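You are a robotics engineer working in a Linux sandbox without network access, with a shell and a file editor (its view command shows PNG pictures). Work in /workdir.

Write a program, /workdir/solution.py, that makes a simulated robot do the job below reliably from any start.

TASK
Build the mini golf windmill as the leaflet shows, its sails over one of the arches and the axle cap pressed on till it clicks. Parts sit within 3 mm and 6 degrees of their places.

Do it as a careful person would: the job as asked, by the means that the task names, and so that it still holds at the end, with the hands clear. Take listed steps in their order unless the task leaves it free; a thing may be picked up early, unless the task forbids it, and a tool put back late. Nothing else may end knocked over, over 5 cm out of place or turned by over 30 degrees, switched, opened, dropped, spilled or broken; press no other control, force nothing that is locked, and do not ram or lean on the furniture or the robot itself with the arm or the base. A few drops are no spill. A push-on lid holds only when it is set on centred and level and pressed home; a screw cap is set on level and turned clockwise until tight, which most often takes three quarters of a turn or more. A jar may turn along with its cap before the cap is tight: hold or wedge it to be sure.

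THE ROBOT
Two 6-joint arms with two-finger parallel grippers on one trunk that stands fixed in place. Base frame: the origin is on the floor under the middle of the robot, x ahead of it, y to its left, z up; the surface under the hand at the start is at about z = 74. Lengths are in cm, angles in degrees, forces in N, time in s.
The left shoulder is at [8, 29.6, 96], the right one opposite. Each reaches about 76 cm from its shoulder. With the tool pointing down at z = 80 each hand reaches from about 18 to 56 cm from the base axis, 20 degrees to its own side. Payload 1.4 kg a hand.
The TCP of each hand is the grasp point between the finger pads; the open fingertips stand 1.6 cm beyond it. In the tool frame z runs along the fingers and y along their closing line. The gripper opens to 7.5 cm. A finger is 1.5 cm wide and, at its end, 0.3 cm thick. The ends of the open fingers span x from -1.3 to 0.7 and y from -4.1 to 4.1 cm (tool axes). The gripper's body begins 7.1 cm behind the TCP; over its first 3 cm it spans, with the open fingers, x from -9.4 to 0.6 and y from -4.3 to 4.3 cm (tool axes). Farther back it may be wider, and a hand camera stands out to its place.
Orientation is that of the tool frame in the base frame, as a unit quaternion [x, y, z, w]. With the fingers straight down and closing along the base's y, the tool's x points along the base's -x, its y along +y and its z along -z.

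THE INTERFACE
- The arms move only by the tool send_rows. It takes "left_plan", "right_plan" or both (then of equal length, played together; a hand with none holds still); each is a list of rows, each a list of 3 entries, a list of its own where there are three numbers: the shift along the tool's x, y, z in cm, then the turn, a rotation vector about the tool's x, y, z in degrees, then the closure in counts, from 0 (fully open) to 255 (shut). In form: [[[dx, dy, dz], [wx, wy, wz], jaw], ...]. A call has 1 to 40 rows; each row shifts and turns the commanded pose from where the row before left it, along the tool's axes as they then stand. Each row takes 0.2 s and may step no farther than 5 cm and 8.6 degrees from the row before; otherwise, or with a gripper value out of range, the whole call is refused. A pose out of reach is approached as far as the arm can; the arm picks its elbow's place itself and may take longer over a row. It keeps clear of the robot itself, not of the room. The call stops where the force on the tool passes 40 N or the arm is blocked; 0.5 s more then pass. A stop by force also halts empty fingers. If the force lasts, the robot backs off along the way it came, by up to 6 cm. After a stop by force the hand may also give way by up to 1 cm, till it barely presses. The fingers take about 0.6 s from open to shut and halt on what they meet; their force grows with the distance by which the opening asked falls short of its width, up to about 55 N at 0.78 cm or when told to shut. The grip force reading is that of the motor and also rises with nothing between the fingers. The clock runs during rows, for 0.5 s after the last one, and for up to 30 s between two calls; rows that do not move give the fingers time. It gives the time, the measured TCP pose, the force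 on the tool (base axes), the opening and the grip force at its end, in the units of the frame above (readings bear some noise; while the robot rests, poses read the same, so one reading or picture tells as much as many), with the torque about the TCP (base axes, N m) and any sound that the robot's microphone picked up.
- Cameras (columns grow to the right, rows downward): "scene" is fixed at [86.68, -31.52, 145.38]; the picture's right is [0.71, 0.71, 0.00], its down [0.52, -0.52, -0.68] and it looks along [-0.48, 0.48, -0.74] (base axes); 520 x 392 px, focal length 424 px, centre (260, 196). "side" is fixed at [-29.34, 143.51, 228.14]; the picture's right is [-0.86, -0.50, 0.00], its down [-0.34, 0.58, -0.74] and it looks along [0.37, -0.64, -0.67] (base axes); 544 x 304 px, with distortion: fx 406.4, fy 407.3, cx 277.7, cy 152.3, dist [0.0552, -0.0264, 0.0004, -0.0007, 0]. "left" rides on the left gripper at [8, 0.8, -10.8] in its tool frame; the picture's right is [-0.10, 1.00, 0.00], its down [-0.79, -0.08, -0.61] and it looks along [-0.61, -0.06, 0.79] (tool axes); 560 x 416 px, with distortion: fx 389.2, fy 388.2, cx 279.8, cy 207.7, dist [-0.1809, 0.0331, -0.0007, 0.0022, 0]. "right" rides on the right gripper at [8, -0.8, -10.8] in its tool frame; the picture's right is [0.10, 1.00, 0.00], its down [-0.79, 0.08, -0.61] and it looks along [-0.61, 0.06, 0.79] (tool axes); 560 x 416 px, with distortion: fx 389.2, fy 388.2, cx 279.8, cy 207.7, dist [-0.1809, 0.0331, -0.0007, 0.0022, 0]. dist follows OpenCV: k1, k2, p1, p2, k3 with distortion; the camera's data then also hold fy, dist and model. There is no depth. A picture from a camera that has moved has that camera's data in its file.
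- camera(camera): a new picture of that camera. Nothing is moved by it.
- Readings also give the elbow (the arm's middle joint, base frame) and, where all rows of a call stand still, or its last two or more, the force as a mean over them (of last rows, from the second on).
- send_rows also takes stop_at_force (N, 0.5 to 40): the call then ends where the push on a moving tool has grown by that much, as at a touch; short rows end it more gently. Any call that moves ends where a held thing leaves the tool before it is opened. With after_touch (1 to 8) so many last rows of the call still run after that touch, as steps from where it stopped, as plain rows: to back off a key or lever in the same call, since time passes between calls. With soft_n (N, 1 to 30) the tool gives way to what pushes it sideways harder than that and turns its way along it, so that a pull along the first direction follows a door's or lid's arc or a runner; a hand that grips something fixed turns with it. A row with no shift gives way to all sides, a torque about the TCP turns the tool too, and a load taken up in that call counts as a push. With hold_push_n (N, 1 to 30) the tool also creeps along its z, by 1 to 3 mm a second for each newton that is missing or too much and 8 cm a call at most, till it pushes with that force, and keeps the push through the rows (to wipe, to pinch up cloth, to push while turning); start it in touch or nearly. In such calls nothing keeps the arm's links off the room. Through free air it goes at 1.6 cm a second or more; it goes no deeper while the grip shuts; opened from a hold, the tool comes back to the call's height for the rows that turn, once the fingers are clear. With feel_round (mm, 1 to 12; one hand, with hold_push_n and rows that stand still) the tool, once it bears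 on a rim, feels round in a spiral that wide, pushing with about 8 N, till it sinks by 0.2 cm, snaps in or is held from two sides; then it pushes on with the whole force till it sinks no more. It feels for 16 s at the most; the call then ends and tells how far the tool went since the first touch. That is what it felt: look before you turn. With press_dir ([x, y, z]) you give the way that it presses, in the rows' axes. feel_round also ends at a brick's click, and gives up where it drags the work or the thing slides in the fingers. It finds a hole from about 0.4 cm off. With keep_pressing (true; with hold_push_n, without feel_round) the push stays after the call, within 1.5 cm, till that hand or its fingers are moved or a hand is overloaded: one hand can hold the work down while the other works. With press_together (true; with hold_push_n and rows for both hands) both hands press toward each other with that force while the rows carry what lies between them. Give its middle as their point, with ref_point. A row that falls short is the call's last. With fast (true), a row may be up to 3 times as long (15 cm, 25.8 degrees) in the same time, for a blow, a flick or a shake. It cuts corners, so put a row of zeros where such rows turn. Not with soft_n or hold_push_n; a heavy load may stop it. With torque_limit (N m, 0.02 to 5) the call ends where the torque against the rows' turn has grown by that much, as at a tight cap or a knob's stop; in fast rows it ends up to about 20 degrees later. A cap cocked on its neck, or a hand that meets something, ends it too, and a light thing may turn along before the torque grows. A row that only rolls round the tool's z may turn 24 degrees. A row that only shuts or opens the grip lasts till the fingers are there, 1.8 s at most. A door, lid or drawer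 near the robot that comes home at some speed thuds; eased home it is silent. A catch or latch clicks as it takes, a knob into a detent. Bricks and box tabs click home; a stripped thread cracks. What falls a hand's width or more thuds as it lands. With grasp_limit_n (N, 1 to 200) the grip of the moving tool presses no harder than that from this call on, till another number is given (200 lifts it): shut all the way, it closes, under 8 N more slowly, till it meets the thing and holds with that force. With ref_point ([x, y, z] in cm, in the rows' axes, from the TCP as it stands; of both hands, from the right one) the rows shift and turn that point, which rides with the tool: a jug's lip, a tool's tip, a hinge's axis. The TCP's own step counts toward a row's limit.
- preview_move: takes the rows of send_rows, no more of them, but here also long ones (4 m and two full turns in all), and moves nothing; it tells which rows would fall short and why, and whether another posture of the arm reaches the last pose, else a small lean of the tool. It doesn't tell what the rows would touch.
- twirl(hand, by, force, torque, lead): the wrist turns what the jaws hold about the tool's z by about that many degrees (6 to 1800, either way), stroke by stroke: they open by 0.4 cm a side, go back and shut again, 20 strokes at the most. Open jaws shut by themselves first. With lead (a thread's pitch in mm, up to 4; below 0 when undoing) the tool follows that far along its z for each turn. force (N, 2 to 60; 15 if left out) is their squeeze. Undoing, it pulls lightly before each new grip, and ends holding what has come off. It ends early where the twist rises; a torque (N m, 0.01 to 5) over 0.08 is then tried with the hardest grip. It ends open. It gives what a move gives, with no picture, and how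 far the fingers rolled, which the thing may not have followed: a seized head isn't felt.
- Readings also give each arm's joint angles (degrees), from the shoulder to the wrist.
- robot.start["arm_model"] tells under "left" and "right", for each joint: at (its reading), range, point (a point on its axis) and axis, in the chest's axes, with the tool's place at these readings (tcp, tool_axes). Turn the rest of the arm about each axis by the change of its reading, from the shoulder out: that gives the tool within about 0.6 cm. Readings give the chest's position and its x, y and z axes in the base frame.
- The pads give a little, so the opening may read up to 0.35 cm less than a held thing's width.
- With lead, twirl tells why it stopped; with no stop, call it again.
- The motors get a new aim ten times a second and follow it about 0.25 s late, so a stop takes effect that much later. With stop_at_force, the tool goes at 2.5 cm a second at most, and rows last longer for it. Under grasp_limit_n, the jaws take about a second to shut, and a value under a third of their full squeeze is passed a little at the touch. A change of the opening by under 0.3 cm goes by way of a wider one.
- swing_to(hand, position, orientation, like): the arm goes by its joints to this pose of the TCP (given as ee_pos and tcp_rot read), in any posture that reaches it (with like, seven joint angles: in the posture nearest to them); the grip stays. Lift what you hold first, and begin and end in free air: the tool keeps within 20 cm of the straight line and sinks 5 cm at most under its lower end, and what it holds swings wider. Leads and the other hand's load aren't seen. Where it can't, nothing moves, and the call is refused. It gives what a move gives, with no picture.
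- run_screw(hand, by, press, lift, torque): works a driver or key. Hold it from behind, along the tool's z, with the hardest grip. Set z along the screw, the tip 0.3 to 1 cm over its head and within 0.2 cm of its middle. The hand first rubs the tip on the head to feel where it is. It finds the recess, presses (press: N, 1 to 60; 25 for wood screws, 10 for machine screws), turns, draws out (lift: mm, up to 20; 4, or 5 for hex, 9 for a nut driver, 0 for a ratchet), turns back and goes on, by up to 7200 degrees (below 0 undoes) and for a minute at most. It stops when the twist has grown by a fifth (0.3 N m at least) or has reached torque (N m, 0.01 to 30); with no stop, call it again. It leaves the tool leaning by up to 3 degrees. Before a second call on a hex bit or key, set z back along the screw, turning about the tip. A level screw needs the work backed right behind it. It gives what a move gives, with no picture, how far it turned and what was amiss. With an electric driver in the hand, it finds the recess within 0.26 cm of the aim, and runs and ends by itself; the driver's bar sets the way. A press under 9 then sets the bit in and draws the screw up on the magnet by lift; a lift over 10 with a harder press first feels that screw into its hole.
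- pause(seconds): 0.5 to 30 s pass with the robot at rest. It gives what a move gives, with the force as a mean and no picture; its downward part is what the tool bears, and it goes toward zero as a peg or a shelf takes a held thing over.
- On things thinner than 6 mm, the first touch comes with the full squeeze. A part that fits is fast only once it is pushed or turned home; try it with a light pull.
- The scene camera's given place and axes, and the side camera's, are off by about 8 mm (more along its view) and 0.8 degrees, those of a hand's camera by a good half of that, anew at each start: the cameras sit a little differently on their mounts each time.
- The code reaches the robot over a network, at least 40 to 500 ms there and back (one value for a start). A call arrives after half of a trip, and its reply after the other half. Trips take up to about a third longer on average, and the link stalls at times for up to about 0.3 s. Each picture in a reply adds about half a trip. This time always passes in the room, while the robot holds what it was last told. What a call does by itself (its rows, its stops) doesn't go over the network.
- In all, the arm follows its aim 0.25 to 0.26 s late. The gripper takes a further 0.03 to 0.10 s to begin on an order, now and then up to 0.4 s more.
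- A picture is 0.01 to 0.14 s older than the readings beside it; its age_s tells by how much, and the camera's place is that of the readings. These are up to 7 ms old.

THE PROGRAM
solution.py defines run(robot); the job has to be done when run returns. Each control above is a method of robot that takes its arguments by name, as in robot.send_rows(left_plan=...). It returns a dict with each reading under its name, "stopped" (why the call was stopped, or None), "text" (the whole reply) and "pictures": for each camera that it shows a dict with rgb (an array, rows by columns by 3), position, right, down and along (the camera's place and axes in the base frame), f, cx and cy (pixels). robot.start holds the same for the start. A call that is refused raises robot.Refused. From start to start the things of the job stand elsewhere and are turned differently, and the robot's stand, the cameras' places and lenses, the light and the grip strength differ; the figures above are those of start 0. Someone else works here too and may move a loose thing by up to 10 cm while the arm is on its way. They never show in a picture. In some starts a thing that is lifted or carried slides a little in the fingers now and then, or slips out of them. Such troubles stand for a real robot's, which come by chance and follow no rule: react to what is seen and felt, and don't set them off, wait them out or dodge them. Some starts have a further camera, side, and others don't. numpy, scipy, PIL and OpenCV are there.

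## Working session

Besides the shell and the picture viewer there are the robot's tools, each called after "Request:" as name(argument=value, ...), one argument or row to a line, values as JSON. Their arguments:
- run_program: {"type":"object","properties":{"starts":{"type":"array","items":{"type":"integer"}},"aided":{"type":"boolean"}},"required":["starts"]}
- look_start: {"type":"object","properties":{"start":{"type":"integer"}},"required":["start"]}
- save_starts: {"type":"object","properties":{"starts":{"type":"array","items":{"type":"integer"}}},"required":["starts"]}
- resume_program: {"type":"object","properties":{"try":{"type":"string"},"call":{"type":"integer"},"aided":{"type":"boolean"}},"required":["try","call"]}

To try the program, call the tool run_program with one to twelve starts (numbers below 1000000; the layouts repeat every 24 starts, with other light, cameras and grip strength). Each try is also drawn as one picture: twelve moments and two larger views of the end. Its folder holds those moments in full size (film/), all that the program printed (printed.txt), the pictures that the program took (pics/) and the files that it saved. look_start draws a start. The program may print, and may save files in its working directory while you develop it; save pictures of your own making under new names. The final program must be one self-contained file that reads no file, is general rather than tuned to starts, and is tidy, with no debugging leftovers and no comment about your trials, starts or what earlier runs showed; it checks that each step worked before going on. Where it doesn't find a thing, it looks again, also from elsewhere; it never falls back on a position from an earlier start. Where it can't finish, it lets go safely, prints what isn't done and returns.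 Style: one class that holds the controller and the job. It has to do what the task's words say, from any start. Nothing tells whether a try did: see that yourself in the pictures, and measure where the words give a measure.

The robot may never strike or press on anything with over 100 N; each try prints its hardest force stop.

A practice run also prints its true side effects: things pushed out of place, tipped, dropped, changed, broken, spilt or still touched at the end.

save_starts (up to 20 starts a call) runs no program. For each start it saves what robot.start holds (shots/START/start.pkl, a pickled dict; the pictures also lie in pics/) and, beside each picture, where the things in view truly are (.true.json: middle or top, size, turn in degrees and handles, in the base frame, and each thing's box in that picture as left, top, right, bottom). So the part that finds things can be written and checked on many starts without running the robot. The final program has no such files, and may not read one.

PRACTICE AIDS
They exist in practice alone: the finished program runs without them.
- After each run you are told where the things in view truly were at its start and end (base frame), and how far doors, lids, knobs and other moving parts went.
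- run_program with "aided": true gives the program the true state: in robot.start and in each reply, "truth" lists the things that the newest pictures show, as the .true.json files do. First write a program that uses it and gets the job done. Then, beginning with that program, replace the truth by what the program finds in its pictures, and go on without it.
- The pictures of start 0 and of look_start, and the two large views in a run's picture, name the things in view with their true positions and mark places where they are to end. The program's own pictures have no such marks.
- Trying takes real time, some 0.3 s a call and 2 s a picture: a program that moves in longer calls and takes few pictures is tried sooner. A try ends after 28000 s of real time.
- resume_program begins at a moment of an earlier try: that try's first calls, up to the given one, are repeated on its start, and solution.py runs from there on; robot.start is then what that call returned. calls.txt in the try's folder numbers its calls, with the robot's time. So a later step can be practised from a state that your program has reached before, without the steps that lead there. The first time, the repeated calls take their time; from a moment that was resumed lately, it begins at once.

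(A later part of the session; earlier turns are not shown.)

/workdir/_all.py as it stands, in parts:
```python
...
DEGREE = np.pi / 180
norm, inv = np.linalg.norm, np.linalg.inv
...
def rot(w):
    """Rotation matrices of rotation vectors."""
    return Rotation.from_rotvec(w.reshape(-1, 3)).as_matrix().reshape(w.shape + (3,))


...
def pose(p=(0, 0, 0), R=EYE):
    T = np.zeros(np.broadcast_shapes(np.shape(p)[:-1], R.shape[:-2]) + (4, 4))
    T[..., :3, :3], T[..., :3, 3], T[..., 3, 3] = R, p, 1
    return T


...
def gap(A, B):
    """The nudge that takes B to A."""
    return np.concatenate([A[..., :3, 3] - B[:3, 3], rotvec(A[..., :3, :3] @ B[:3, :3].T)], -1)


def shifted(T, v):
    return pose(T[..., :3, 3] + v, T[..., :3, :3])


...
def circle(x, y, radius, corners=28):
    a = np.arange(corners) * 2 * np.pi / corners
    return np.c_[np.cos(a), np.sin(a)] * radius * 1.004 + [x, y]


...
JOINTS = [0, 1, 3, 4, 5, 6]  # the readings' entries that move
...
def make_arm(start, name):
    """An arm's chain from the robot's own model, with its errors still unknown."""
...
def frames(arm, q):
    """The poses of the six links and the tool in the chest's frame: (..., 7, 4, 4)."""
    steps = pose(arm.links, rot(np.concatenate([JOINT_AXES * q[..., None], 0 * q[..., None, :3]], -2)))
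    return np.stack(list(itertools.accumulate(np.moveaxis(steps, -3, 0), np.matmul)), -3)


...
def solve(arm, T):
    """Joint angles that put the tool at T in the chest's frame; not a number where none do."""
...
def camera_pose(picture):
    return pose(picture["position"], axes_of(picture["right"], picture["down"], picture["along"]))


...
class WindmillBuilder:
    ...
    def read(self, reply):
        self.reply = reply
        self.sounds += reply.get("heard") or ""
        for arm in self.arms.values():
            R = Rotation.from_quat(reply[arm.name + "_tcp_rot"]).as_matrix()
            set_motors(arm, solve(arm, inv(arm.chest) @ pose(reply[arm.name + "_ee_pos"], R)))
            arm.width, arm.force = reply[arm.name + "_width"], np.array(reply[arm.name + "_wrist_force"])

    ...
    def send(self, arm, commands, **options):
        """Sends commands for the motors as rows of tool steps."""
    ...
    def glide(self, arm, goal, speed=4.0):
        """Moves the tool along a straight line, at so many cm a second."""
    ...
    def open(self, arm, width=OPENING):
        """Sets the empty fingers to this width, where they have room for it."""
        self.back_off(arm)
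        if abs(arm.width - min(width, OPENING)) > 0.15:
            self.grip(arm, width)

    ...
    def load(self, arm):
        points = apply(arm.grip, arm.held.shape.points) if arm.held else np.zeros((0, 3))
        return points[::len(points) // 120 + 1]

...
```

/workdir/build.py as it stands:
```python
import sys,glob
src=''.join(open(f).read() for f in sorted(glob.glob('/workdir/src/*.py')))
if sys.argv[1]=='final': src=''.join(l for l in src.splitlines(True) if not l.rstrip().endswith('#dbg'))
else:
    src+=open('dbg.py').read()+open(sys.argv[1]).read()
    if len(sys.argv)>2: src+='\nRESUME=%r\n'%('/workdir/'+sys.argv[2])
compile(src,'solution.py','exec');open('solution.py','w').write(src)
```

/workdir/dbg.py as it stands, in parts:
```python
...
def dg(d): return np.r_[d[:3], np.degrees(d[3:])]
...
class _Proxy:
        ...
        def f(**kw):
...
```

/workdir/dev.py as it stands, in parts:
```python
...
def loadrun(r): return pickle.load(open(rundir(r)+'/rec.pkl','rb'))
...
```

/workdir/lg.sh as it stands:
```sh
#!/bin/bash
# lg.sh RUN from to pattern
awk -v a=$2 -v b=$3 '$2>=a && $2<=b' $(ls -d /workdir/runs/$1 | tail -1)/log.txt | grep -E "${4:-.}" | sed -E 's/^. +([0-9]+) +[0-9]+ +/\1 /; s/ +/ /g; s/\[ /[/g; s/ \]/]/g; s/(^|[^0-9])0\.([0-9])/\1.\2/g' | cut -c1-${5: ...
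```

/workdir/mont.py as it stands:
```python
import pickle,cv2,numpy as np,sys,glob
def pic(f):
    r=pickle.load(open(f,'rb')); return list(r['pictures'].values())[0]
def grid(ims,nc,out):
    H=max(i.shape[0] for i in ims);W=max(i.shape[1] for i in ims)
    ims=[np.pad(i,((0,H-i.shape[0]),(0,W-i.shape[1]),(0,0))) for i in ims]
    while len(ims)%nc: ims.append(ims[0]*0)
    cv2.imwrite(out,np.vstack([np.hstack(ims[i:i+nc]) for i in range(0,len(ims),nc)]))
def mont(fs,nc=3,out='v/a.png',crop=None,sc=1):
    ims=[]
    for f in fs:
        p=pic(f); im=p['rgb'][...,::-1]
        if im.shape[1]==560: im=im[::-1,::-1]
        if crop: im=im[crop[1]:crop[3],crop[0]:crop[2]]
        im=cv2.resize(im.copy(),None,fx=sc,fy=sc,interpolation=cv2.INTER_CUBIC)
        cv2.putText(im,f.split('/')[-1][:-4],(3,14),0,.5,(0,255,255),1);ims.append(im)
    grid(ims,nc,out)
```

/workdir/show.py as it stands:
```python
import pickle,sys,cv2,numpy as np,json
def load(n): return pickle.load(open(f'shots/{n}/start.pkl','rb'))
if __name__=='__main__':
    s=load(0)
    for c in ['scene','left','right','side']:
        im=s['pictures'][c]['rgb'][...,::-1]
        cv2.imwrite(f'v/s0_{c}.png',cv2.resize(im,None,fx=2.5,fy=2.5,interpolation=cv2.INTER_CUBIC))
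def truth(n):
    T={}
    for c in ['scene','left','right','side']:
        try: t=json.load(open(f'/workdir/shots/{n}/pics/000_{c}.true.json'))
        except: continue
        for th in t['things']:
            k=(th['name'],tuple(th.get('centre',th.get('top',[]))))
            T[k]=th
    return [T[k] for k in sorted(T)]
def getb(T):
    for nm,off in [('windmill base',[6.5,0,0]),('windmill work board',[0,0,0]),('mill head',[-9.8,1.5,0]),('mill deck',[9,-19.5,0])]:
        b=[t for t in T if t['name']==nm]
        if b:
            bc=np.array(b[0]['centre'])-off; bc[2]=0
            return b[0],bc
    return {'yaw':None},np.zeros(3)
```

View /workdir/v/a.png

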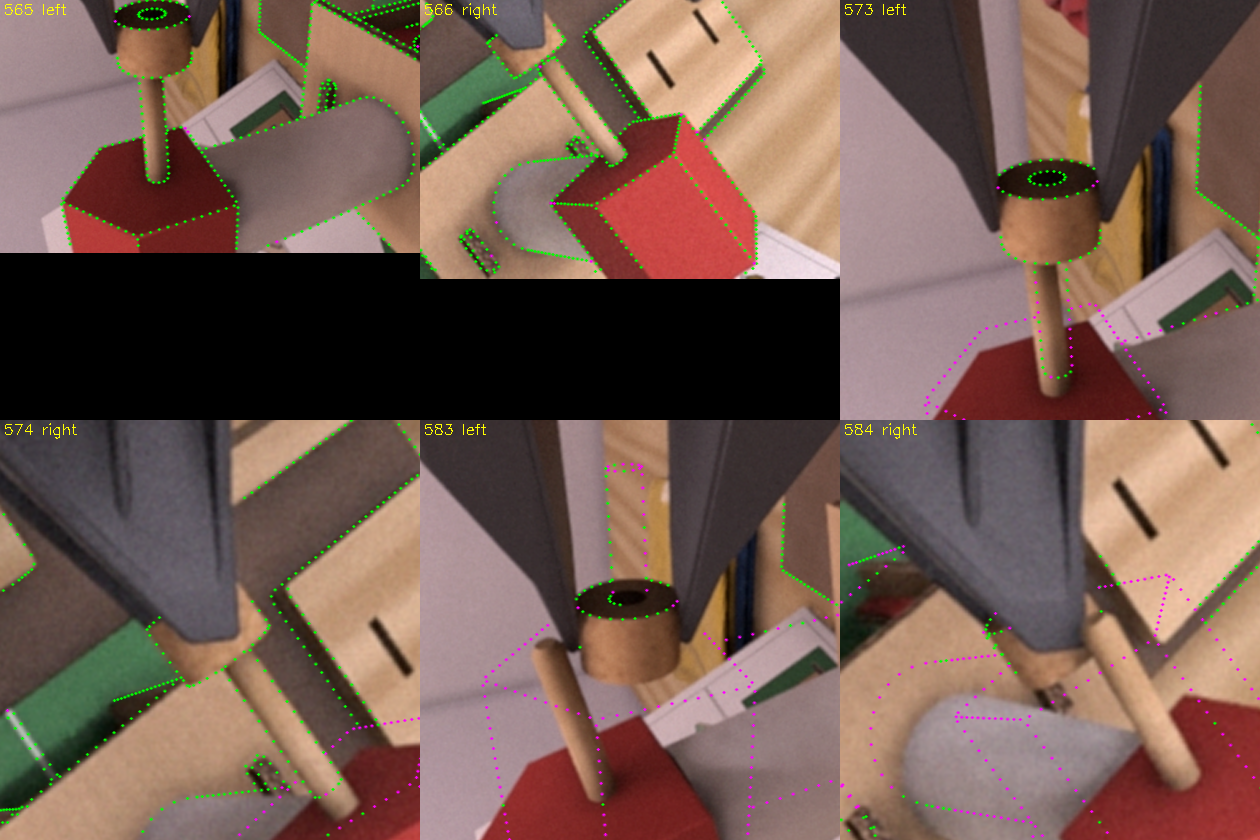

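```bash
cd /workdir && ./lg.sh 017_start1 550 584 'creep|send' 200; cat t10.py
```

```text
553 send left 1 lag [.16 -.1 -.15 -.86 .44 .7] F [-.2 -.7 -.4] w 2.33 None
553 creep [.93 -.26 .38 .06 -.44 -1.61] lead .01 [-.2 -.7 -.4]
554 send left 1 lag [.12 -.11 -.04 -.25 .55 .25] F [.2 -1. .8] w 2.33 None
554 creep [.57 -.19 .11 .31 .17 -1.13] lead -.05 [.2 -1. .8]
555 send left 1 lag [.14 .09 -.19 .01 .58 .46] F [-1.3 1.9 .5] w 2.33 None
555 creep [.3 -.11 -.11 .67 .12 -.77] lead -.02 [-1.3 1.9 .5]
556 send left 1 lag [.22 .09 -.05 .31 .76 .63] F [-1.5 2.9 1.7] w 2.33 None
556 creep [.02 .01 -.2 1. .17 -.62] lead -.00 [-1.5 2.9 1.7]
560 send left 1 lag [.25 .23 .05 -.1 .87 .53] F [-1. 1.9 2.1] w 2.33 None
560 creep [.48 .01 -.16 -.22 .08 -.33] lead .01 [-1. 1.9 2.1]
561 send left 1 lag [.1 .27 .09 -.44 .56 .6] F [-1. 1.3 1.6] w 2.33 None
561 creep [.25 .03 .02 -.32 -.12 -.06] lead -.07 [-1. 1.3 1.6]
562 send left 1 lag [.2 .32 .1 -.64 .67 .63] F [-.4 2.1 2.] w 2.33 None
562 creep [.16 .02 .02 -.32 -.13 -.06] lead -.02 [-.4 2.1 2.]
563 send left 1 lag [.1 .02 -.01 -.34 .56 .45] F [-.3 -.8 1.6] w 2.33 None
563 creep [-.04 -.04 .22 -.47 -.05 -.01] lead -.07 [-.3 -.8 1.6]
567 send left 1 lag [.14 -.09 -.31 .28 .41 .35] F [-.7 .7 1.9] w 2.33 None
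567 creep [.62 -0. .2 -.01 .2 .25] lead .07 [-.7 .7 1.9]
568 send left 1 lag [.09 -.09 -.44 .44 .22 .2] F [-1.5 .8 .5] w 2.33 None
568 creep [.43 -.01 .16 -.12 .21 .36] lead .06 [-1.5 .8 .5]
569 send left 1 lag [.12 -.05 -.45 .75 .24 .18] F [-1.1 1.5 -1.1] w 2.33 None
569 creep [.29 .02 -.04 .21 .3 .3] lead .07 [-1.1 1.5 -1.1]
570 send left 1 lag [.15 -.03 -.35 .94 .32 .19] F [-.1 2. -.7] w 2.33 None
570 creep [.14 .04 -.16 .45 .36 .19] lead .07 [-.1 2. -.7]
571 send left 1 lag [.08 -.02 -.47 1.18 .22 .14] F [-.5 1.8 1.3] w 2.33 None
571 creep [-.03 -.02 -.12 .45 .35 .19] lead .04 [-.5 1.8 1.3]
575 send left 3 lag [.12 .16 -.33 1.3 .46 .47] F [-1.7 3.3 2.3] w 2.33 None
575 creep [2.73 .04 -.21 .65 .58 -.98] lead -.03 [-1.7 3.3 2.3]
576 send left 2 lag [.14 .18 -.35 1.03 .56 .43] F [-1.2 3.3 .4] w 2.33 None
576 creep [1.92 -.03 -.06 .58 .51 -1.03] lead -.03 [-1.2 3.3 .4]
577 send left 2 lag [.26 .04 -.33 1.27 .8 .25] F [-2. 2.4 1.3] w 2.33 None
577 creep [1.39 -.02 -.03 .5 .62 -1.02] lead .02 [-2. 2.4 1.3]
578 send left 1 lag [.27 .22 -.29 .96 .9 .42] F [-1.9 2.4 .9] w 2.33 None
578 creep [.97 -.04 -.09 .58 .46 -1.05] lead .01 [-1.9 2.4 .9]
579 send left 1 lag [-.09 .18 -.23 .72 .14 .24] F [1.3 -.9 -1.5] w 2.33 None
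579 creep [.47 0. .04 .33 .32 -.59] lead -.19 [1.3 -.9 -1.5]
580 send left 1 lag [.18 .17 -.47 .82 .31 .48] F [-1.5 2.2 1.] w 2.33 None
580 creep [.37 .02 .17 .34 .11 -.44] lead .02 [-1.5 2.2 1.]
581 send left 1 lag [.06 .14 -.38 .98 .3 .3] F [-.7 2. 1.1] w 2.33 None
581 creep [-.03 -.02 .02 .33 .28 -.46] lead -.08 [-.7 2. 1.1]
exec(open('dev.py').read())
R=loadrun(sys.argv[1])[0];side=sys.argv[2];arm=make_arm(R[0][2],side)
cmd=None;q0=None
for i,(k,kw,r) in enumerate(R):
    if isinstance(r,str):continue
    if k=='swing_to' and kw['hand']==side: cmd=inv(arm.chest)@pose(kw['position'],Rotation.from_quat(kw['orientation']).as_matrix())
    if k=='send_rows':
        for row in kw.get(side+'_plan',[]): cmd=cmd@pose(row[0],rot(np.radians(row[1])))
    if int(sys.argv[3])<=i<=int(sys.argv[4]):
        if side+'_ee_pos' in r: T=pose(r[side+'_ee_pos'],Rotation.from_quat(r[side+'_tcp_rot']).as_matrix())
        elif side in r.get('pictures',{}): T=camera_pose(r['pictures'][side])@inv(arm.told_mount)
        else: continue
        q=solve(arm,inv(arm.chest)@T)/DEGREE
        if q0 is None:q0=q;print(q0)
        print(i,k[:4],r.get('t'),solve(arm,cmd)/DEGREE-q0,q-q0)
```

```bash
cd /workdir && cat > t13.py <<'E'
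exec(open('dev.py').read())
D=[]
for ri,run in enumerate(sys.argv[1:]):
  R=loadrun(run)[0]
  for si,side in enumerate(('left','right')):
    arm=make_arm(R[0][2],side);cmd=None;q=None;c=None
    for i,(k,kw,r) in enumerate(R):
        if isinstance(r,str):continue
        if k=='swing_to' and kw['hand']==side: cmd=inv(arm.chest)@pose(kw['position'],Rotation.from_quat(kw['orientation']).as_matrix());c=solve(arm,cmd)/DEGREE
        n=0
        if k=='send_rows':
            for row in kw.get(side+'_plan',[]): cmd=cmd@pose(row[0],rot(np.radians(row[1])));n+=1
        if side+'_ee_pos' in r:
            q1=solve(arm,inv(arm.chest)@pose(r[side+'_ee_pos'],Rotation.from_quat(r[side+'_tcp_rot']).as_matrix()))/DEGREE
            if cmd is not None and (n or k=='pause'):
                c1=solve(arm,cmd)/DEGREE;D.append(np.r_[ri,si,i,n,q,q1,c,c1,r[side+'_wrist_force']]);c=c1
            q=q1
np.save('v/joint.npy',np.array(D))
E
python3 t13.py 017_start0 017_start1 017_start4 017_start7 017_start11 017_start14 015_start3; python3 -c "import matplotlib; print(matplotlib.__version__)"
```

```text
Traceback (most recent call last):
  File "<string>", line 1, in <module>
    import matplotlib; print(matplotlib.__version__)
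    ^^^^^^^^^^^^^^^^^
ModuleNotFoundError: No module named 'matplotlib'
```

```bash
cd /workdir && cat > plot.py <<'E'
import numpy as np,cv2
from mont import grid
def scatter(x,y,xr,yr,c=None,title='',size=400,step=.5):
    im=np.full((size,size,3),255,np.uint8);f=lambda a,b:(int((a-xr[0])/(xr[1]-xr[0])*size),int((yr[1]-b)/(yr[1]-yr[0])*size))
    for g in np.arange(-20,20)*step:
        k=(0,0,0) if g==0 else (220,220,220);cv2.line(im,f(g,yr[0]),f(g,yr[1]),k);cv2.line(im,f(xr[0],g),f(xr[1],g),k)
    P=[(255,0,0),(0,0,255),(0,160,0),(200,0,200),(0,160,200),(160,160,0),(80,80,80),(0,0,120)]
    for i,(a,b) in enumerate(zip(x,y)):
        if np.isfinite(a+b): cv2.circle(im,f(a,b),1,P[int(c[i])%8 if c is not None else 0],-1)
    cv2.putText(im,title,(3,14),0,.5,(0,0,0),1);return im
E
python3 - <<'E'
from plot import *
D=np.load('v/joint.npy');D=D[(D[:,3]>=1)&(D[:,3]<=2)]
q0,q1,c0,c1=D[:,4:10],D[:,10:16],D[:,16:22],D[:,22:28]
grid([scatter((c1-q0)[:,j],(q1-q0)[:,j],(-2,2),(-2,2),D[:,0],'joint %d move vs pre-lag'%j) for j in range(6)],3,'v/a.png')
E
```

```text
(no output)
```

View /workdir/v/a.png

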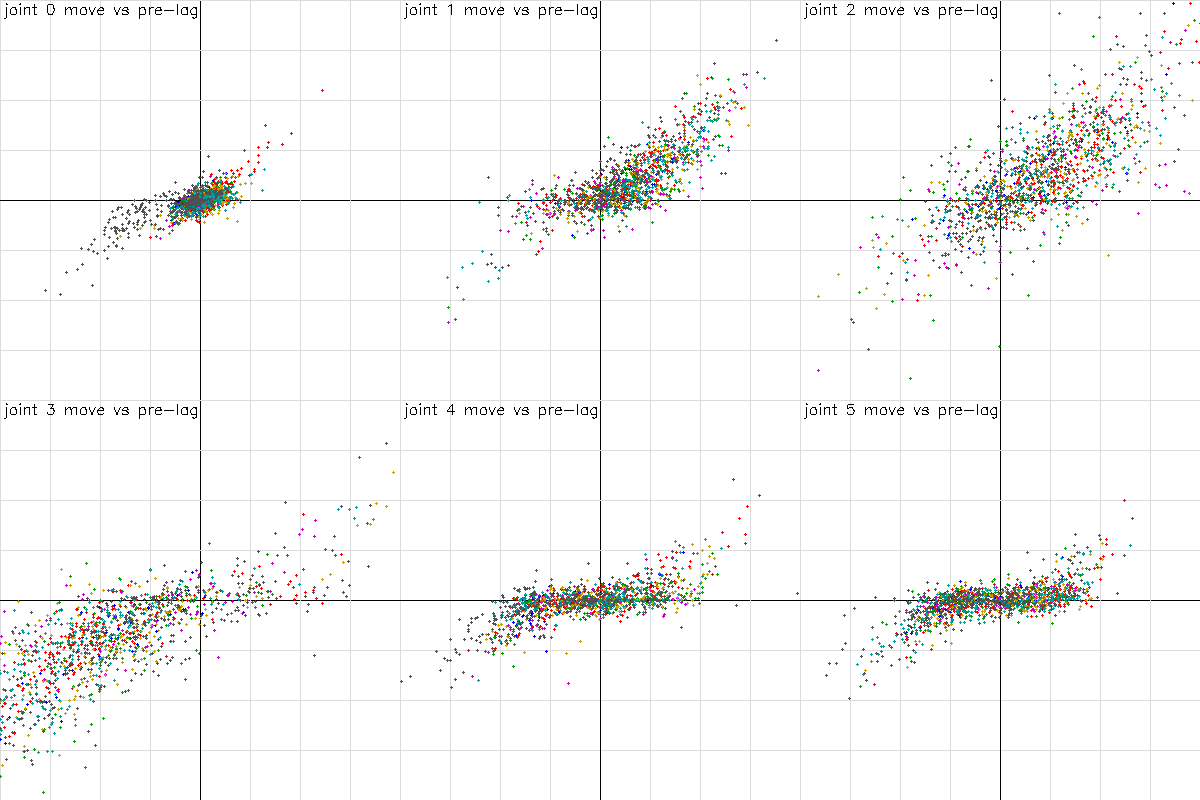

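```bash
cd /workdir && python3 - <<'E'
exec(open('dev.py').read())
R=loadrun('017_start1')[0];side='left';arm=make_arm(R[0][2],side);cmd=None
print(R[553][2]['text'])
for i,(k,kw,r) in enumerate(R):
    if k=='swing_to' and kw['hand']==side: cmd=inv(arm.chest)@pose(kw['position'],Rotation.from_quat(kw['orientation']).as_matrix())
    if k=='send_rows':
        for row in kw.get(side+'_plan',[]): cmd=cmd@pose(row[0],rot(np.radians(row[1])))
    if 548<=i<=582:
        if side+'_ee_pos' in r:
            T=pose(r[side+'_ee_pos'],Rotation.from_quat(r[side+'_tcp_rot']).as_matrix());q=solve(arm,inv(arm.chest)@T)/DEGREE
            j=np.array(r[side+'_joint angles'])[JOINTS]
            print(i,k[:4],r['t'],'cmd',solve(arm,cmd)/DEGREE,'ik',q,'j',j,r[side+'_ee_pos'],r[side+'_elbow'])
        elif side in r.get('pictures',{}): T=camera_pose(r['pictures'][side])@inv(arm.told_mount);print(i,'cam',solve(arm,inv(arm.chest)@T)/DEGREE,T[:3,3])
E
```

```text
t: 692.0
left_ee_pos: [34.67, -10.88, 95.78]
left_tcp_rot: [0.676, 0.331, 0.387, 0.533]
left_wrist_force: [-0.2, -0.7, -0.4]
left_torque: [0.06, 0.07, 0.0]
left_width: 2.33
left_finger_force: 12.7
left_joint angles: [72.0, 31.9, 0.0, 123.6, -55.0, 133.6, -92.6]
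left_elbow: [10.89, 14.79, 118.42]
right_ee_pos: [34.62, -14.79, 107.4]
right_tcp_rot: [0.902, -0.356, 0.183, -0.162]
right_wrist_force: [2.0, 1.1, 1.4]
right_torque: [0.03, -0.02, -0.03]
right_width: 7.48
right_finger_force: 0.1
right_joint angles: [40.6, -12.7, 0.0, 102.8, 63.3, 99.6, -98.6]
right_elbow: [3.09, -32.5, 121.79]
left joints allow a turn about the tool's z of: [20.0, -210.0]
chest position: [-0.01, -0.01, 95.98]
chest axes: [[1.0, 0.0, 0.0], [0.0, 1.0, 0.0], [0.0, 0.0, 1.0]]
549 send 688.6 cmd [-72.48  31.6  123.56 -55.32 -44.14  92.76] ik [-72.52  31.91 123.76 -55.1  -43.68  92.6 ] j [ 72.5  31.9 123.7 -55.  133.7 -92.4] [34.29, -11.07, 95.73] [10.8, 14.81, 118.39]
550 paus 689.9 cmd [-72.48  31.6  123.56 -55.32 -44.14  92.76] ik [-72.52  31.91 123.76 -55.1  -43.68  92.6 ] j [ 72.5  31.9 123.7 -55.  133.7 -92.4] [34.29, -11.07, 95.73] [10.8, 14.81, 118.39]
551 cam [-72.44  31.82 123.92 -55.02 -43.65  92.46] [ 34.32 -10.97  95.68]
553 send 692.0 cmd [-71.85  31.78 123.47 -55.81 -43.16  93.27] ik [-72.    31.88 123.62 -54.95 -43.59  92.58] j [ 72.   31.9 123.6 -55.  133.6 -92.6] [34.67, -10.88, 95.78] [10.89, 14.79, 118.42]
554 send 693.0 cmd [-71.31  31.93 123.62 -56.52 -42.11  93.82] ik [-71.42  32.04 123.66 -56.26 -42.65  93.57] j [ 71.5  32.  123.7 -56.2 132.6 -93.5] [35.03, -10.92, 96.04] [11.09, 14.79, 118.4]
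555 send 693.9 cmd [-70.84  31.92 123.29 -56.21 -41.26  94.02] ik [-70.97  31.83 123.48 -56.22 -41.84  93.57] j [ 71.   32.  123.4 -56.5 131.9 -93.6] [35.31, -10.99, 96.26] [11.2, 14.89, 118.42]
556 send 694.9 cmd [-70.39  32.12 123.05 -56.1  -40.56  94.26] ik [-70.6   32.03 123.09 -56.41 -41.31  93.63] j [ 70.6  32.1 123.1 -56.5 131.4 -93.7] [35.59, -11.1, 96.36] [11.3, 14.91, 118.39]
557 paus 696.2 cmd [-70.39  32.12 123.05 -56.1  -40.56  94.26] ik [-70.6   32.1  123.08 -56.52 -41.24  93.75] j [ 70.6  32.1 123.1 -56.5 131.3 -93.7] [35.59, -11.13, 96.35] [11.3, 14.91, 118.39]
558 cam [-70.46  31.98 123.28 -56.51 -41.17  93.69] [ 35.65 -11.01  96.33]
560 send 698.2 cmd [-70.05  32.46 123.19 -56.57 -40.12  94.28] ik [-70.29  32.23 123.15 -56.48 -40.98  93.75] j [ 70.3  32.3 123.1 -56.5 131.  -93.7] [35.78, -11.02, 96.18] [11.41, 14.8, 118.29]
561 send 699.2 cmd [-69.81  32.7  123.19 -56.88 -39.76  94.3 ] ik [-69.91  32.43 123.1  -56.45 -40.31  93.7 ] j [ 70.   32.5 123.1 -56.6 130.4 -93.7] [36.01, -11.03, 96.01] [11.51, 14.8, 118.29]
562 send 700.2 cmd [-69.59  32.78 123.14 -57.08 -39.52  94.36] ik [-69.78  32.46 123.04 -56.44 -40.18  93.73] j [ 69.8  32.5 123.1 -56.6 130.1 -93.7] [36.1, -11.02, 96.01] [11.6, 14.8, 118.3]
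563 send 701.2 cmd [-69.37  32.87 123.07 -57.28 -39.29  94.43] ik [-69.46  32.85 123.08 -56.94 -39.84  93.98] j [ 69.5  32.9 123.1 -57.  129.8 -94. ] [36.3, -10.96, 95.82] [11.7, 14.69, 118.2]
564 paus 702.5 cmd [-69.37  32.87 123.07 -57.28 -39.29  94.43] ik [-69.43  32.86 123.18 -57.23 -39.67  94.04] j [ 69.5  32.9 123.1 -57.2 129.7 -94. ] [36.3, -10.97, 95.84] [11.7, 14.69, 118.2]
565 cam [-69.34  32.74 123.37 -57.17 -39.61  94.03] [ 36.33 -10.87  95.81]
567 send 704.5 cmd [-69.04  32.82 122.84 -56.99 -39.01  94.44] ik [-69.17  32.91 123.15 -57.27 -39.41  94.09] j [ 69.2  32.9 123.1 -57.2 129.4 -94.1] [36.47, -10.92, 95.83] [11.8, 14.69, 118.21]
568 send 705.5 cmd [-68.79  32.76 122.6  -56.68 -38.81  94.44] ik [-68.88  32.86 123.05 -57.13 -39.02  94.24] j [ 68.9  32.9 123.1 -57.2 129.  -94.2] [36.66, -10.91, 95.88] [11.93, 14.8, 118.2]
569 send 706.4 cmd [-68.6   32.73 122.38 -56.42 -38.68  94.41] ik [-68.71  32.79 122.83 -57.17 -38.91  94.23] j [ 68.8  32.9 122.8 -57.2 128.9 -94.2] [36.8, -10.93, 96.07] [11.93, 14.8, 118.2]
570 send 707.4 cmd [-68.41  32.8  122.2  -56.23 -38.54  94.39] ik [-68.55  32.83 122.55 -57.17 -38.86  94.2 ] j [ 68.6  32.9 122.5 -57.2 128.9 -94.2] [36.95, -10.96, 96.19] [11.98, 14.81, 118.2]
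571 send 708.4 cmd [-68.21  32.9  122.08 -56.09 -38.38  94.38] ik [-68.29  32.92 122.55 -57.28 -38.6   94.25] j [ 68.3  32.9 122.5 -57.2 128.6 -94.2] [37.12, -10.9, 96.15] [11.98, 14.81, 118.2]
572 paus 709.7 cmd [-68.21  32.9  122.08 -56.09 -38.38  94.38] ik [-68.3   32.93 122.52 -57.27 -38.6   94.25] j [ 68.3  32.9 122.5 -57.2 128.6 -94.2] [37.12, -10.91, 96.15] [11.98, 14.81, 118.2]
573 cam [-68.16  32.77 122.75 -57.19 -38.5   94.23] [ 37.17 -10.78  96.12]
575 send 712.2 cmd [-66.53  33.38 121.12 -55.77 -36.59  94.68] ik [-66.64  33.21 121.44 -57.07 -37.04  94.21] j [ 66.7  33.2 121.5 -57.1 127.1 -94.3] [38.33, -10.82, 96.43] [12.5, 14.9, 118.08]
576 send 713.3 cmd [-65.42  34.01 120.36 -55.94 -35.44  94.81] ik [-65.55  33.83 120.71 -56.97 -35.99  94.38] j [ 65.6  33.9 120.7 -57.  126.  -94.4] [39.14, -10.75, 96.29] [12.91, 14.81, 117.91]
577 send 714.5 cmd [-64.63  34.34 119.79 -55.74 -34.54  94.93] ik [-64.88  34.3  120.12 -57.   -35.34  94.69] j [ 64.9  34.2 120.1 -56.8 125.3 -94.6] [39.66, -10.76, 96.26] [13.08, 14.7, 117.81]
578 send 715.5 cmd [-64.06  34.57 119.37 -55.59 -33.88  95.  ] ik [-64.32  34.35 119.66 -56.55 -34.78  94.58] j [ 64.3  34.4 119.6 -56.6 124.8 -94.6] [40.08, -10.73, 96.32] [13.29, 14.69, 117.8]
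579 send 716.5 cmd [-63.67  34.82 119.03 -55.58 -33.44  95.03] ik [-63.58  34.64 119.26 -56.3  -33.57  94.8 ] j [ 63.6  34.7 119.3 -56.4 123.6 -94.7] [40.58, -10.76, 96.21] [13.6, 14.7, 117.69]
580 send 717.5 cmd [-63.25  34.92 118.73 -55.36 -32.94  95.11] ik [-63.42  34.75 119.2  -56.18 -33.24  94.63] j [ 63.5  34.8 119.2 -56.2 123.3 -94.7] [40.67, -10.78, 96.09] [13.6, 14.7, 117.69]
581 send 718.5 cmd [-62.84  34.98 118.42 -55.12 -32.47  95.21] ik [-62.9   34.84 118.81 -56.1  -32.76  94.91] j [ 62.9  34.9 118.8 -56.1 122.8 -94.8] [41.07, -10.73, 96.23] [13.78, 14.8, 117.7]
582 paus 719.7 cmd [-62.84  34.98 118.42 -55.12 -32.47  95.21] ik [-62.84  34.83 118.83 -56.03 -32.52  94.93] j [ 62.9  34.9 118.8 -56.1 122.6 -94.9] [41.09, -10.75, 96.2] [13.81, 14.79, 117.59]
```

```bash
cd /workdir && python3 - <<'E'
import numpy as np
np.set_printoptions(precision=3,suppress=True,linewidth=170)
D=np.load('v/joint.npy')
q0,q1,c0,c1=D[:,4:10],D[:,10:16],D[:,16:22],D[:,22:28]
s=(abs(c1-c0).max(1)<1e-3)
for nm,m in (('still rows',s&(D[:,3]>0)),('pause',D[:,3]==0)):
    d=(q1-q0)[m];print(nm,m.sum(),d.std(0),np.percentile(abs(d),[50,75,90],axis=0))
E
cat > m6.py <<'E'
def main(b):
    arm = b.arms["left"]
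    def cart(q): return arm.chest @ frames(arm, q)[6]
    def trial(tag, step, n, still=0, swing=False, **opt):
        b.glide(arm, shifted(P0, -5 * X)); b.glide(arm, shifted(P0, -3.5 * X))
        E = []
        for i in range(14):
            T = shifted(cart(arm.command), step * X); c = solve(arm, inv(arm.chest) @ T)
            if swing:
                b.read(b.robot.swing_to(hand=arm.name, position=T[:3, 3].tolist(), orientation=Rotation.from_matrix(T[:3, :3]).as_quat().tolist())); arm.command = c
            else: b.send(arm, np.vstack([np.linspace(arm.command, c, n + 1)[1:]] + [c] * still), **opt)
            E.append(dg(gap(cart(arm.motors), T))); b.log(tag, b.reply["t"], E[-1], (arm.command - arm.motors) / DEGREE, arm.force)
        E = np.array(E); print(tag, E.mean(0), np.diff(E, axis=0).std(0) * 10)
    P0 = arm.tool
    trial("1row", .15, 1); trial("4row", .15, 4); trial("1+3", .15, 1, 3); trial("force", .15, 1, stop_at_force=30)
    trial("zero", 0, 2); trial("tiny", .03, 1); trial("fast", .15, 1, fast=True); trial("swing", .15, 1, swing=True); trial("soft", .15, 1, soft_n=25)
E
python3 build.py m6.py runs/017_start1/state_spacer.pkl
```

```text
still rows 176 [0.091 0.167 0.325 0.318 0.179 0.149] [[0.052 0.08  0.144 0.131 0.084 0.058]
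 [0.093 0.168 0.276 0.276 0.163 0.115]
 [0.139 0.281 0.528 0.525 0.258 0.199]]
pause 1120 [0.038 0.079 0.131 0.177 0.126 0.177] [[0.008 0.017 0.026 0.023 0.008 0.015]
 [0.03  0.06  0.091 0.137 0.102 0.122]
 [0.062 0.119 0.184 0.285 0.215 0.321]]
```

Request:
resume_program(
  try="017_start1",
  call=549,
)

```text
start 1: the program ran to its end; ended at 861 s after 144 calls; force stops 0; side effects: mill spacer is still touched; picture: runs/018_start1/film.png
truly, at the start (base frame, cm): plain mill wall middle [47.0, 12.0, 80.0], turned 0.0 degrees; arched mill wall middle [28.5, 9.0, 78.7], turned -90.0 degrees; plain mill wall middle [47.0, 6.0, 80.0], turned 0.0 degrees; arched mill wall middle [34.5, 9.0, 78.7], turned -90.0 degrees; mill deck middle [48.0, -30.5, 76.0], turned -90.0 degrees; tower tube middle [31.4, -2.3, 79.1], turned 89.0 degrees; mill head middle [29.2, -9.5, 78.9], turned -90.0 degrees; cork spacer middle [32.1, -17.8, 75.4], turned 10.0 degrees; sail cross middle [32.5, -30.0, 75.5], turned -90.0 degrees; yellow axle cap middle [24.2, -4.1, 75.2], turned 98.0 degrees; green long-sleeved shirt middle [38.1, 30.1, 76.6], its own corners (two of the hem, then the upper outer ends) [[33.5, 29.5, 74.3], [33.0, 33.9, 74.1], [40.6, 36.2, 75.6], [46.0, 26.5, 74.4]], the middle of its top edge [41.4, 39.9, 74.2], 17% lying open; windmill base middle [45.5, -11.0, 75.5], turned -90.0 degrees; windmill work board middle [39.0, -11.0, 75.5], turned -90.0 degrees; red t-shirt middle [35.2, -53.0, 76.2], its own corners (two of the hem, then the upper outer ends) [[30.1, -55.4, 74.3], [35.6, -52.4, 74.2], [38.4, -59.2, 74.1], [30.8, -41.5, 74.1]], the middle of its top edge [39.7, -49.5, 74.2], 22% lying open; windmill leaflet middle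 [68.6, -15.5, 87.3], turned -99.0 degrees
truly, at the end (base frame, cm): plain mill wall middle [45.5, -7.2, 80.2], turned 0.0 degrees; arched mill wall middle [42.3, -11.0, 80.1], turned -90.0 degrees; plain mill wall middle [45.6, -14.8, 80.2], turned 0.0 degrees; arched mill wall middle [48.7, -11.0, 80.1], turned -90.0 degrees; mill deck middle [45.6, -11.1, 85.3], turned -90.0 degrees; tower tube middle [45.6, -11.1, 89.0], turned 30.0 degrees; mill head middle [43.4, -11.1, 95.3], turned -88.0 degrees; cork spacer middle [34.1, -11.1, 95.4], turned -85.0 degrees; sail cross middle [32.5, -30.0, 75.5], turned -90.0 degrees; yellow axle cap middle [24.2, -4.1, 75.2], turned 98.0 degrees; windmill work board middle [39.0, -11.0, 75.5], turned -90.0 degrees; windmill base middle [45.5, -11.0, 75.5], turned -90.0 degrees; windmill leaflet middle [68.6, -15.5, 87.3], turned -99.0 degrees
1row [-0.08  0.18  0.2  -0.55 -0.25  0.39] [0.48 0.44 0.43 1.14 0.74 0.85]
4row [-0.1   0.27 -0.01 -0.1  -0.1   0.39] [0.33 0.41 0.4  1.   0.53 0.98]
1+3 [-0.09  0.38 -0.03 -0.1   0.15  0.32] [0.39 0.29 0.47 1.06 0.67 0.58]
force [-0.1   0.37 -0.16  0.46  0.03  0.29] [0.47 0.37 0.33 0.57 0.84 0.82]
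zero [-0.04  0.34 -0.02  0.2   0.05  0.22] [0.04 0.06 0.04 0.27 0.43 0.32]
tiny [-0.02  0.42 -0.08  0.41  0.04  0.34] [0.36 0.17 0.09 0.6  0.88 0.38]
fast [-0.06  0.37  0.13 -0.31 -0.    0.38] [0.58 0.61 0.56 1.01 0.66 0.99]
swing [-0.04  0.13  0.17 -0.45  0.16  0.26] [0.46 0.41 0.45 0.6  0.76 0.59]
soft [-0.01  0.15 -0.04  0.05  0.06  0.29] [0.57 0.54 0.62 1.08 0.7  1.11]
```

```bash
cd /workdir && ./lg.sh 018_start1 0 200 '1row|zero|tiny|4row' 200
```

```text
3 1row 693.3 [-.09 .18 .04 -.14 -.37 .36] [.15 -.09 -.33 .89 .57 -.34] [0. 2.4 -.5]
4 1row 694.3 [-.11 .16 .1 -.19 -.31 .44] [.19 .02 -.21 .59 .67 -.2] [0. 1.7 .5]
5 1row 695.3 [-.11 .15 .14 -.37 -.31 .37] [.19 .06 -.26 .75 .6 -.16] [-.6 1.7 .2]
6 1row 696.2 [-.06 .19 .16 -.37 -.31 .37] [.1 .13 -.33 .77 .51 -.19] [.6 1.5 -.4]
7 1row 697.2 [-.08 .11 .21 -.55 -.33 .45] [.17 .04 -.11 .76 .65 -.11] [-1.2 2.9 .7]
8 1row 698.2 [-.09 .15 .2 -.52 -.21 .35] [.14 .22 -.26 .59 .5 .02] [-1.6 2.6 -.2]
9 1row 699.2 [-.11 .17 .21 -.48 -.27 .27] [.15 .26 -.39 .74 .44 -.1] [-.4 2.4 0.]
10 1row 700.2 [-.1 .21 .18 -.48 -.27 .27] [.12 .26 -.5 .85 .42 -.11] [-.9 3.2 -.2]
11 1row 701.2 [-.05 .16 .25 -.71 -.23 .42] [.09 .23 -.24 .7 .51 .07] [-.7 .8 .5]
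12 1row 702.1 [-.12 .15 .18 -.59 -.26 .38] [.2 .14 -.3 .77 .59 .01] [-1.2 2.1 .4]
13 1row 703.1 [-.02 .19 .23 -.63 -.2 .46] [.05 .25 -.23 .57 .51 .1] [-1.1 1.8 1.4]
14 1row 704.1 [-.08 .24 .22 -.71 -.06 .48] [.11 .41 -.38 .42 .55 .35] [-.5 2. .4]
15 1row 705.1 [-.04 .26 .25 -.81 -.22 .53] [.06 .31 -.41 .82 .59 .17] [0. 2.3 .5]
16 1row 706.1 [-.09 .18 .34 -1.11 -.18 .36] [.12 .4 -.37 .87 .45 .29] [-.9 2.7 2.3]
19 4row 710.7 [-.09 .1 -.06 .18 -.28 .21] [.15 -.19 -.19 .53 .42 -.35] [-1. .3 -.6]
20 4row 712.3 [-.1 .16 -.05 .03 -.2 .4] [.17 -.12 -.22 .43 .6 -.12] [-.5 1.3 -.8]
21 4row 713.9 [-.1 .21 -.02 .15 -.24 .51] [.19 -.03 -.26 .32 .73 -.17] [.5 .5 -1.3]
22 4row 715.5 [-.07 .19 .03 -.07 -.19 .52] [.14 .02 -.19 .31 .68 -.03] [-.8 .3 .2]
23 4row 717.1 [-.06 .27 0. -.07 -.19 .52] [.09 .07 -.4 .49 .63 -.05] [-1. .1 .7]
24 4row 718.6 [-.11 .26 -.02 -.01 -.14 .48] [.17 .1 -.43 .37 .66 .01] [-1.2 .3 .4]
25 4row 720.2 [-.09 .27 -.02 -.08 -.16 .3] [.09 .13 -.59 .64 .41 -.08] [-.5 -1. -.3]
26 4row 721.8 [-.13 .25 -.04 .02 -0. .24] [.15 .25 -.57 .21 .38 .11] [-1.4 .2 .3]
27 4row 723.5 [-.11 .34 -.08 -.16 -.02 .31] [.09 .21 -.78 .62 .39 .15] [-2. .2 .7]
28 4row 725.1 [-.08 .35 -.01 -.27 -.01 .43] [.06 .3 -.7 .49 .46 .23] [-.7 .6 -.6]
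29 4row 726.7 [-.12 .32 .02 -.27 -.01 .43] [.14 .32 -.62 .38 .54 .26] [-1.1 1.9 1.1]
30 4row 728.5 [-.08 .34 .08 -.27 -.01 .43] [.06 .44 -.63 .28 .47 .24] [-1.1 1.5 1.1]
31 4row 730.1 [-.1 .39 .01 -.27 -.01 .43] [.08 .39 -.8 .5 .48 .24] [-1.3 1.2 2.2]
32 4row 731.7 [-.13 .37 -.01 -.32 .08 .29] [.09 .44 -.87 .48 .33 .34] [-.8 2.6 1.2]
67 zero 778.4 [-.06 .36 -.04 .32 .14 .24] [.02 .54 -.72 -.31 .23 .19] [-1.2 -.1 -.5]
68 zero 779.6 [-.06 .36 -.04 .22 -0. .15] [-0. .43 -.83 .2 .16 -.03] [-.3 .9 -.3]
69 zero 780.8 [-.06 .35 -.03 .22 -0. .15] [-0. .44 -.8 .16 .16 -.03] [.4 .8 -.2]
70 zero 782.0 [-.05 .35 -.03 .18 .06 .23] [0. .45 -.74 .02 .22 .1] [.3 .9 -.7]
71 zero 783.2 [-.05 .35 -.03 .18 .06 .23] [-0. .45 -.74 .02 .22 .1] [-.2 .6 .7]
72 zero 784.4 [-.04 .35 -.03 .18 .06 .23] [-.01 .45 -.74 .02 .21 .1] [-.2 .6 .6]
73 zero 785.6 [-.04 .35 -.02 .18 .06 .23] [-.02 .47 -.73 0. .21 .1] [-.3 -.7 .3]
74 zero 786.8 [-.05 .33 -.01 .18 .06 .23] [-0. .46 -.68 -.04 .22 .1] [-1.2 -.4 .9]
75 zero 787.9 [-.04 .33 -.01 .18 .06 .23] [-.01 .46 -.68 -.04 .21 .1] [-.7 .5 .3]
76 zero 789.1 [-.04 .34 -.01 .18 .06 .23] [-.02 .46 -.68 -.04 .21 .1] [-.2 -.2 -.4]
77 zero 790.4 [-.03 .34 -.01 .18 .06 .23] [-.02 .46 -.68 -.04 .2 .09] [.3 .2 -.4]
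78 zero 791.8 [-.03 .34 -.01 .18 .06 .23] [-.03 .46 -.68 -.04 .19 .09] [-.7 -.4 .8]
79 zero 793.0 [-.01 .34 -.01 .18 .06 .23] [-.05 .46 -.68 -.03 .17 .09] [1.1 .4 .5]
80 zero 794.1 [-.01 .34 -.01 .18 .06 .23] [-.06 .46 -.68 -.03 .17 .08] [.5 .4 1.1]
83 tiny 797.5 [.01 .46 -.13 .63 .05 .32] [-.11 .47 -.89 -.16 .22 -.06] [-1.5 .4 -.5]
84 tiny 798.5 [-.01 .46 -.12 .58 .12 .4] [-.06 .51 -.83 -.34 .33 .09] [-.1 1.6 .1]
85 tiny 799.5 [-.04 .45 -.11 .49 -.03 .31] [-.03 .4 -.91 .11 .31 -.11] [-1.4 2. .7]
86 tiny 800.5 [-.04 .41 -.08 .49 -.03 .31] [-.01 .41 -.8 -0. .33 -.1] [-.5 1.8 .1]
87 tiny 801.5 [.01 .41 -.08 .41 .11 .33] [-.09 .47 -.74 -.23 .23 .1] [-1.3 2. 1.5]
88 tiny 802.5 [-.02 .4 -.07 .41 .11 .33] [-.05 .49 -.73 -.27 .27 .12] [-1. 1.1 -.3]
89 tiny 803.5 [-.03 .39 -.06 .31 -.05 .39] [-.01 .33 -.72 .14 .39 -.06] [-.1 1. -.8]
90 tiny 804.4 [-.06 .39 -.06 .31 -.05 .39] [.03 .34 -.74 .14 .43 -.04] [-.6 1.8 .6]
91 tiny 805.5 [-.08 .39 -.05 .31 -.05 .39] [.07 .37 -.76 .12 .47 -.03] [-.7 2. -.2]
92 tiny 806.4 [0. .43 -.05 .41 .11 .33] [-.09 .57 -.8 -.26 .23 .1] [-.5 -.3 -.2]
93 tiny 807.4 [-.03 .43 -.06 .41 .11 .33] [-.05 .56 -.82 -.24 .27 .11] [-.5 -.6 .3]
94 tiny 808.4 [-.04 .43 -.06 .41 .11 .33] [-.03 .57 -.84 -.24 .29 .12] [.2 0. 1.3]
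95 tiny 809.4 [0. .43 -.05 .27 .03 .32] [-.09 .47 -.86 .1 .23 .02] [-1.1 2. 1.]
96 tiny 810.3 [-.02 .43 -.04 .27 .03 .32] [-.05 .49 -.84 .06 .27 .04] [-.3 1.8 1.5]
```

```bash
cd /workdir && cat > m6.py <<'E'
def main(b):
    arm = b.arms["left"]
    b.glide(arm, shifted(arm.tool, -4 * X))
    def show(tag): print(tag, b.reply["left_ee_pos"], b.reply["left_joint angles"])
    for tag, row in (("z.004", [[0, 0, -.004], [0, 0, 0]]), ("z.006", [[0, 0, .006], [0, 0, 0]]), ("r.04", [[0, 0, 0], [0, 0, -.04]]), ("r.014", [[0, 0, 0], [0, 0, -.014]]), ("r.016", [[0, 0, 0], [0, 0, -.016]])):
        for i in range(10):
            b.read(b.robot.send_rows(left_plan=[row + [255]] * 40))
            if i in (4, 9): show(tag)
E
python3 build.py m6.py runs/017_start1/state_spacer.pkl
```

```text
(no output)
```

Request:
resume_program(
  try="017_start1",
  call=549,
)

```text
start 1: the program ran to its end; ended at 1130 s after 51 calls; force stops 0; side effects: mill spacer is still touched; picture: runs/019_start1/film.png
truly, at the start (base frame, cm): plain mill wall middle [47.0, 12.0, 80.0], turned 0.0 degrees; arched mill wall middle [28.5, 9.0, 78.7], turned -90.0 degrees; plain mill wall middle [47.0, 6.0, 80.0], turned 0.0 degrees; arched mill wall middle [34.5, 9.0, 78.7], turned -90.0 degrees; mill deck middle [48.0, -30.5, 76.0], turned -90.0 degrees; tower tube middle [31.4, -2.3, 79.1], turned 89.0 degrees; mill head middle [29.2, -9.5, 78.9], turned -90.0 degrees; cork spacer middle [32.1, -17.8, 75.4], turned 10.0 degrees; sail cross middle [32.5, -30.0, 75.5], turned -90.0 degrees; yellow axle cap middle [24.2, -4.1, 75.2], turned 98.0 degrees; green long-sleeved shirt middle [38.1, 30.1, 76.6], its own corners (two of the hem, then the upper outer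 ends) [[33.5, 29.5, 74.3], [33.0, 33.9, 74.1], [40.6, 36.2, 75.6], [46.0, 26.5, 74.4]], the middle of its top edge [41.4, 39.9, 74.2], 17% lying open; windmill base middle [45.5, -11.0, 75.5], turned -90.0 degrees; windmill work board middle [39.0, -11.0, 75.5], turned -90.0 degrees; red t-shirt middle [35.2, -53.0, 76.2], its own corners (two of the hem, then the upper outer ends) [[30.1, -55.4, 74.3], [35.6, -52.4, 74.2], [38.4, -59.2, 74.1], [30.8, -41.5, 74.1]], the middle of its top edge [39.7, -49.5, 74.2], 22% lying open; windmill leaflet middle [68.6, -15.5, 87.3], turned -99.0 degrees
truly, at the end (base frame, cm): plain mill wall middle [45.5, -7.2, 80.2], turned 0.0 degrees; arched mill wall middle [42.3, -11.0, 80.1], turned -90.0 degrees; plain mill wall middle [45.6, -14.8, 80.2], turned 0.0 degrees; arched mill wall middle [48.7, -11.0, 80.1], turned -90.0 degrees; mill deck middle [45.6, -11.1, 85.3], turned -90.0 degrees; tower tube middle [45.6, -11.1, 89.0], turned 30.0 degrees; mill head middle [43.4, -11.1, 95.3], turned -88.0 degrees; cork spacer middle [35.2, -13.0, 94.8], turned 37.0 degrees; sail cross middle [32.5, -30.0, 75.5], turned -90.0 degrees; yellow axle cap middle [24.2, -4.1, 75.2], turned 98.0 degrees; windmill work board middle [39.0, -11.0, 75.5], turned -90.0 degrees; windmill base middle [45.5, -11.0, 75.5], turned -90.0 degrees; windmill leaflet middle [68.6, -15.5, 87.3], turned -99.0 degrees; red t-shirt middle [35.2, -53.0, 76.2], its own corners (two of the hem, then the upper outer ends) [[30.1, -55.4, 74.3], [35.6, -52.4, 74.2], [38.4, -59.2, 74.1], [30.8, -41.5, 74.1]], the middle of its top edge [39.7, -49.5, 74.2], 22% lying open
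z.004 [30.3, -11.13, 95.98] [78.4, 30.1, 0.0, 126.1, -54.8, 139.7, -91.1]
z.004 [30.3, -11.11, 96.01] [78.4, 30.1, 0.0, 126.1, -54.8, 139.7, -91.0]
z.006 [32.05, -11.87, 96.11] [76.2, 32.2, 0.0, 122.8, -54.9, 138.1, -91.2]
z.006 [33.75, -12.83, 95.82] [74.2, 34.7, 0.0, 119.2, -54.2, 136.1, -91.5]
r.04 [33.83, -12.84, 95.54] [74.0, 34.2, 0.0, 118.8, -52.9, 135.8, -84.5]
r.04 [33.78, -12.88, 95.53] [74.0, 33.3, 0.0, 118.6, -51.9, 135.8, -76.7]
r.014 [33.83, -12.83, 95.54] [73.9, 33.0, 0.0, 118.5, -51.4, 135.7, -74.3]
r.014 [33.84, -12.83, 95.6] [73.9, 32.7, 0.0, 118.5, -51.3, 135.7, -72.8]
r.016 [33.81, -12.86, 95.58] [73.8, 32.3, 0.0, 118.3, -50.7, 135.7, -68.6]
r.016 [33.82, -12.83, 95.53] [73.6, 31.7, 0.0, 118.5, -50.5, 135.4, -64.5]
```

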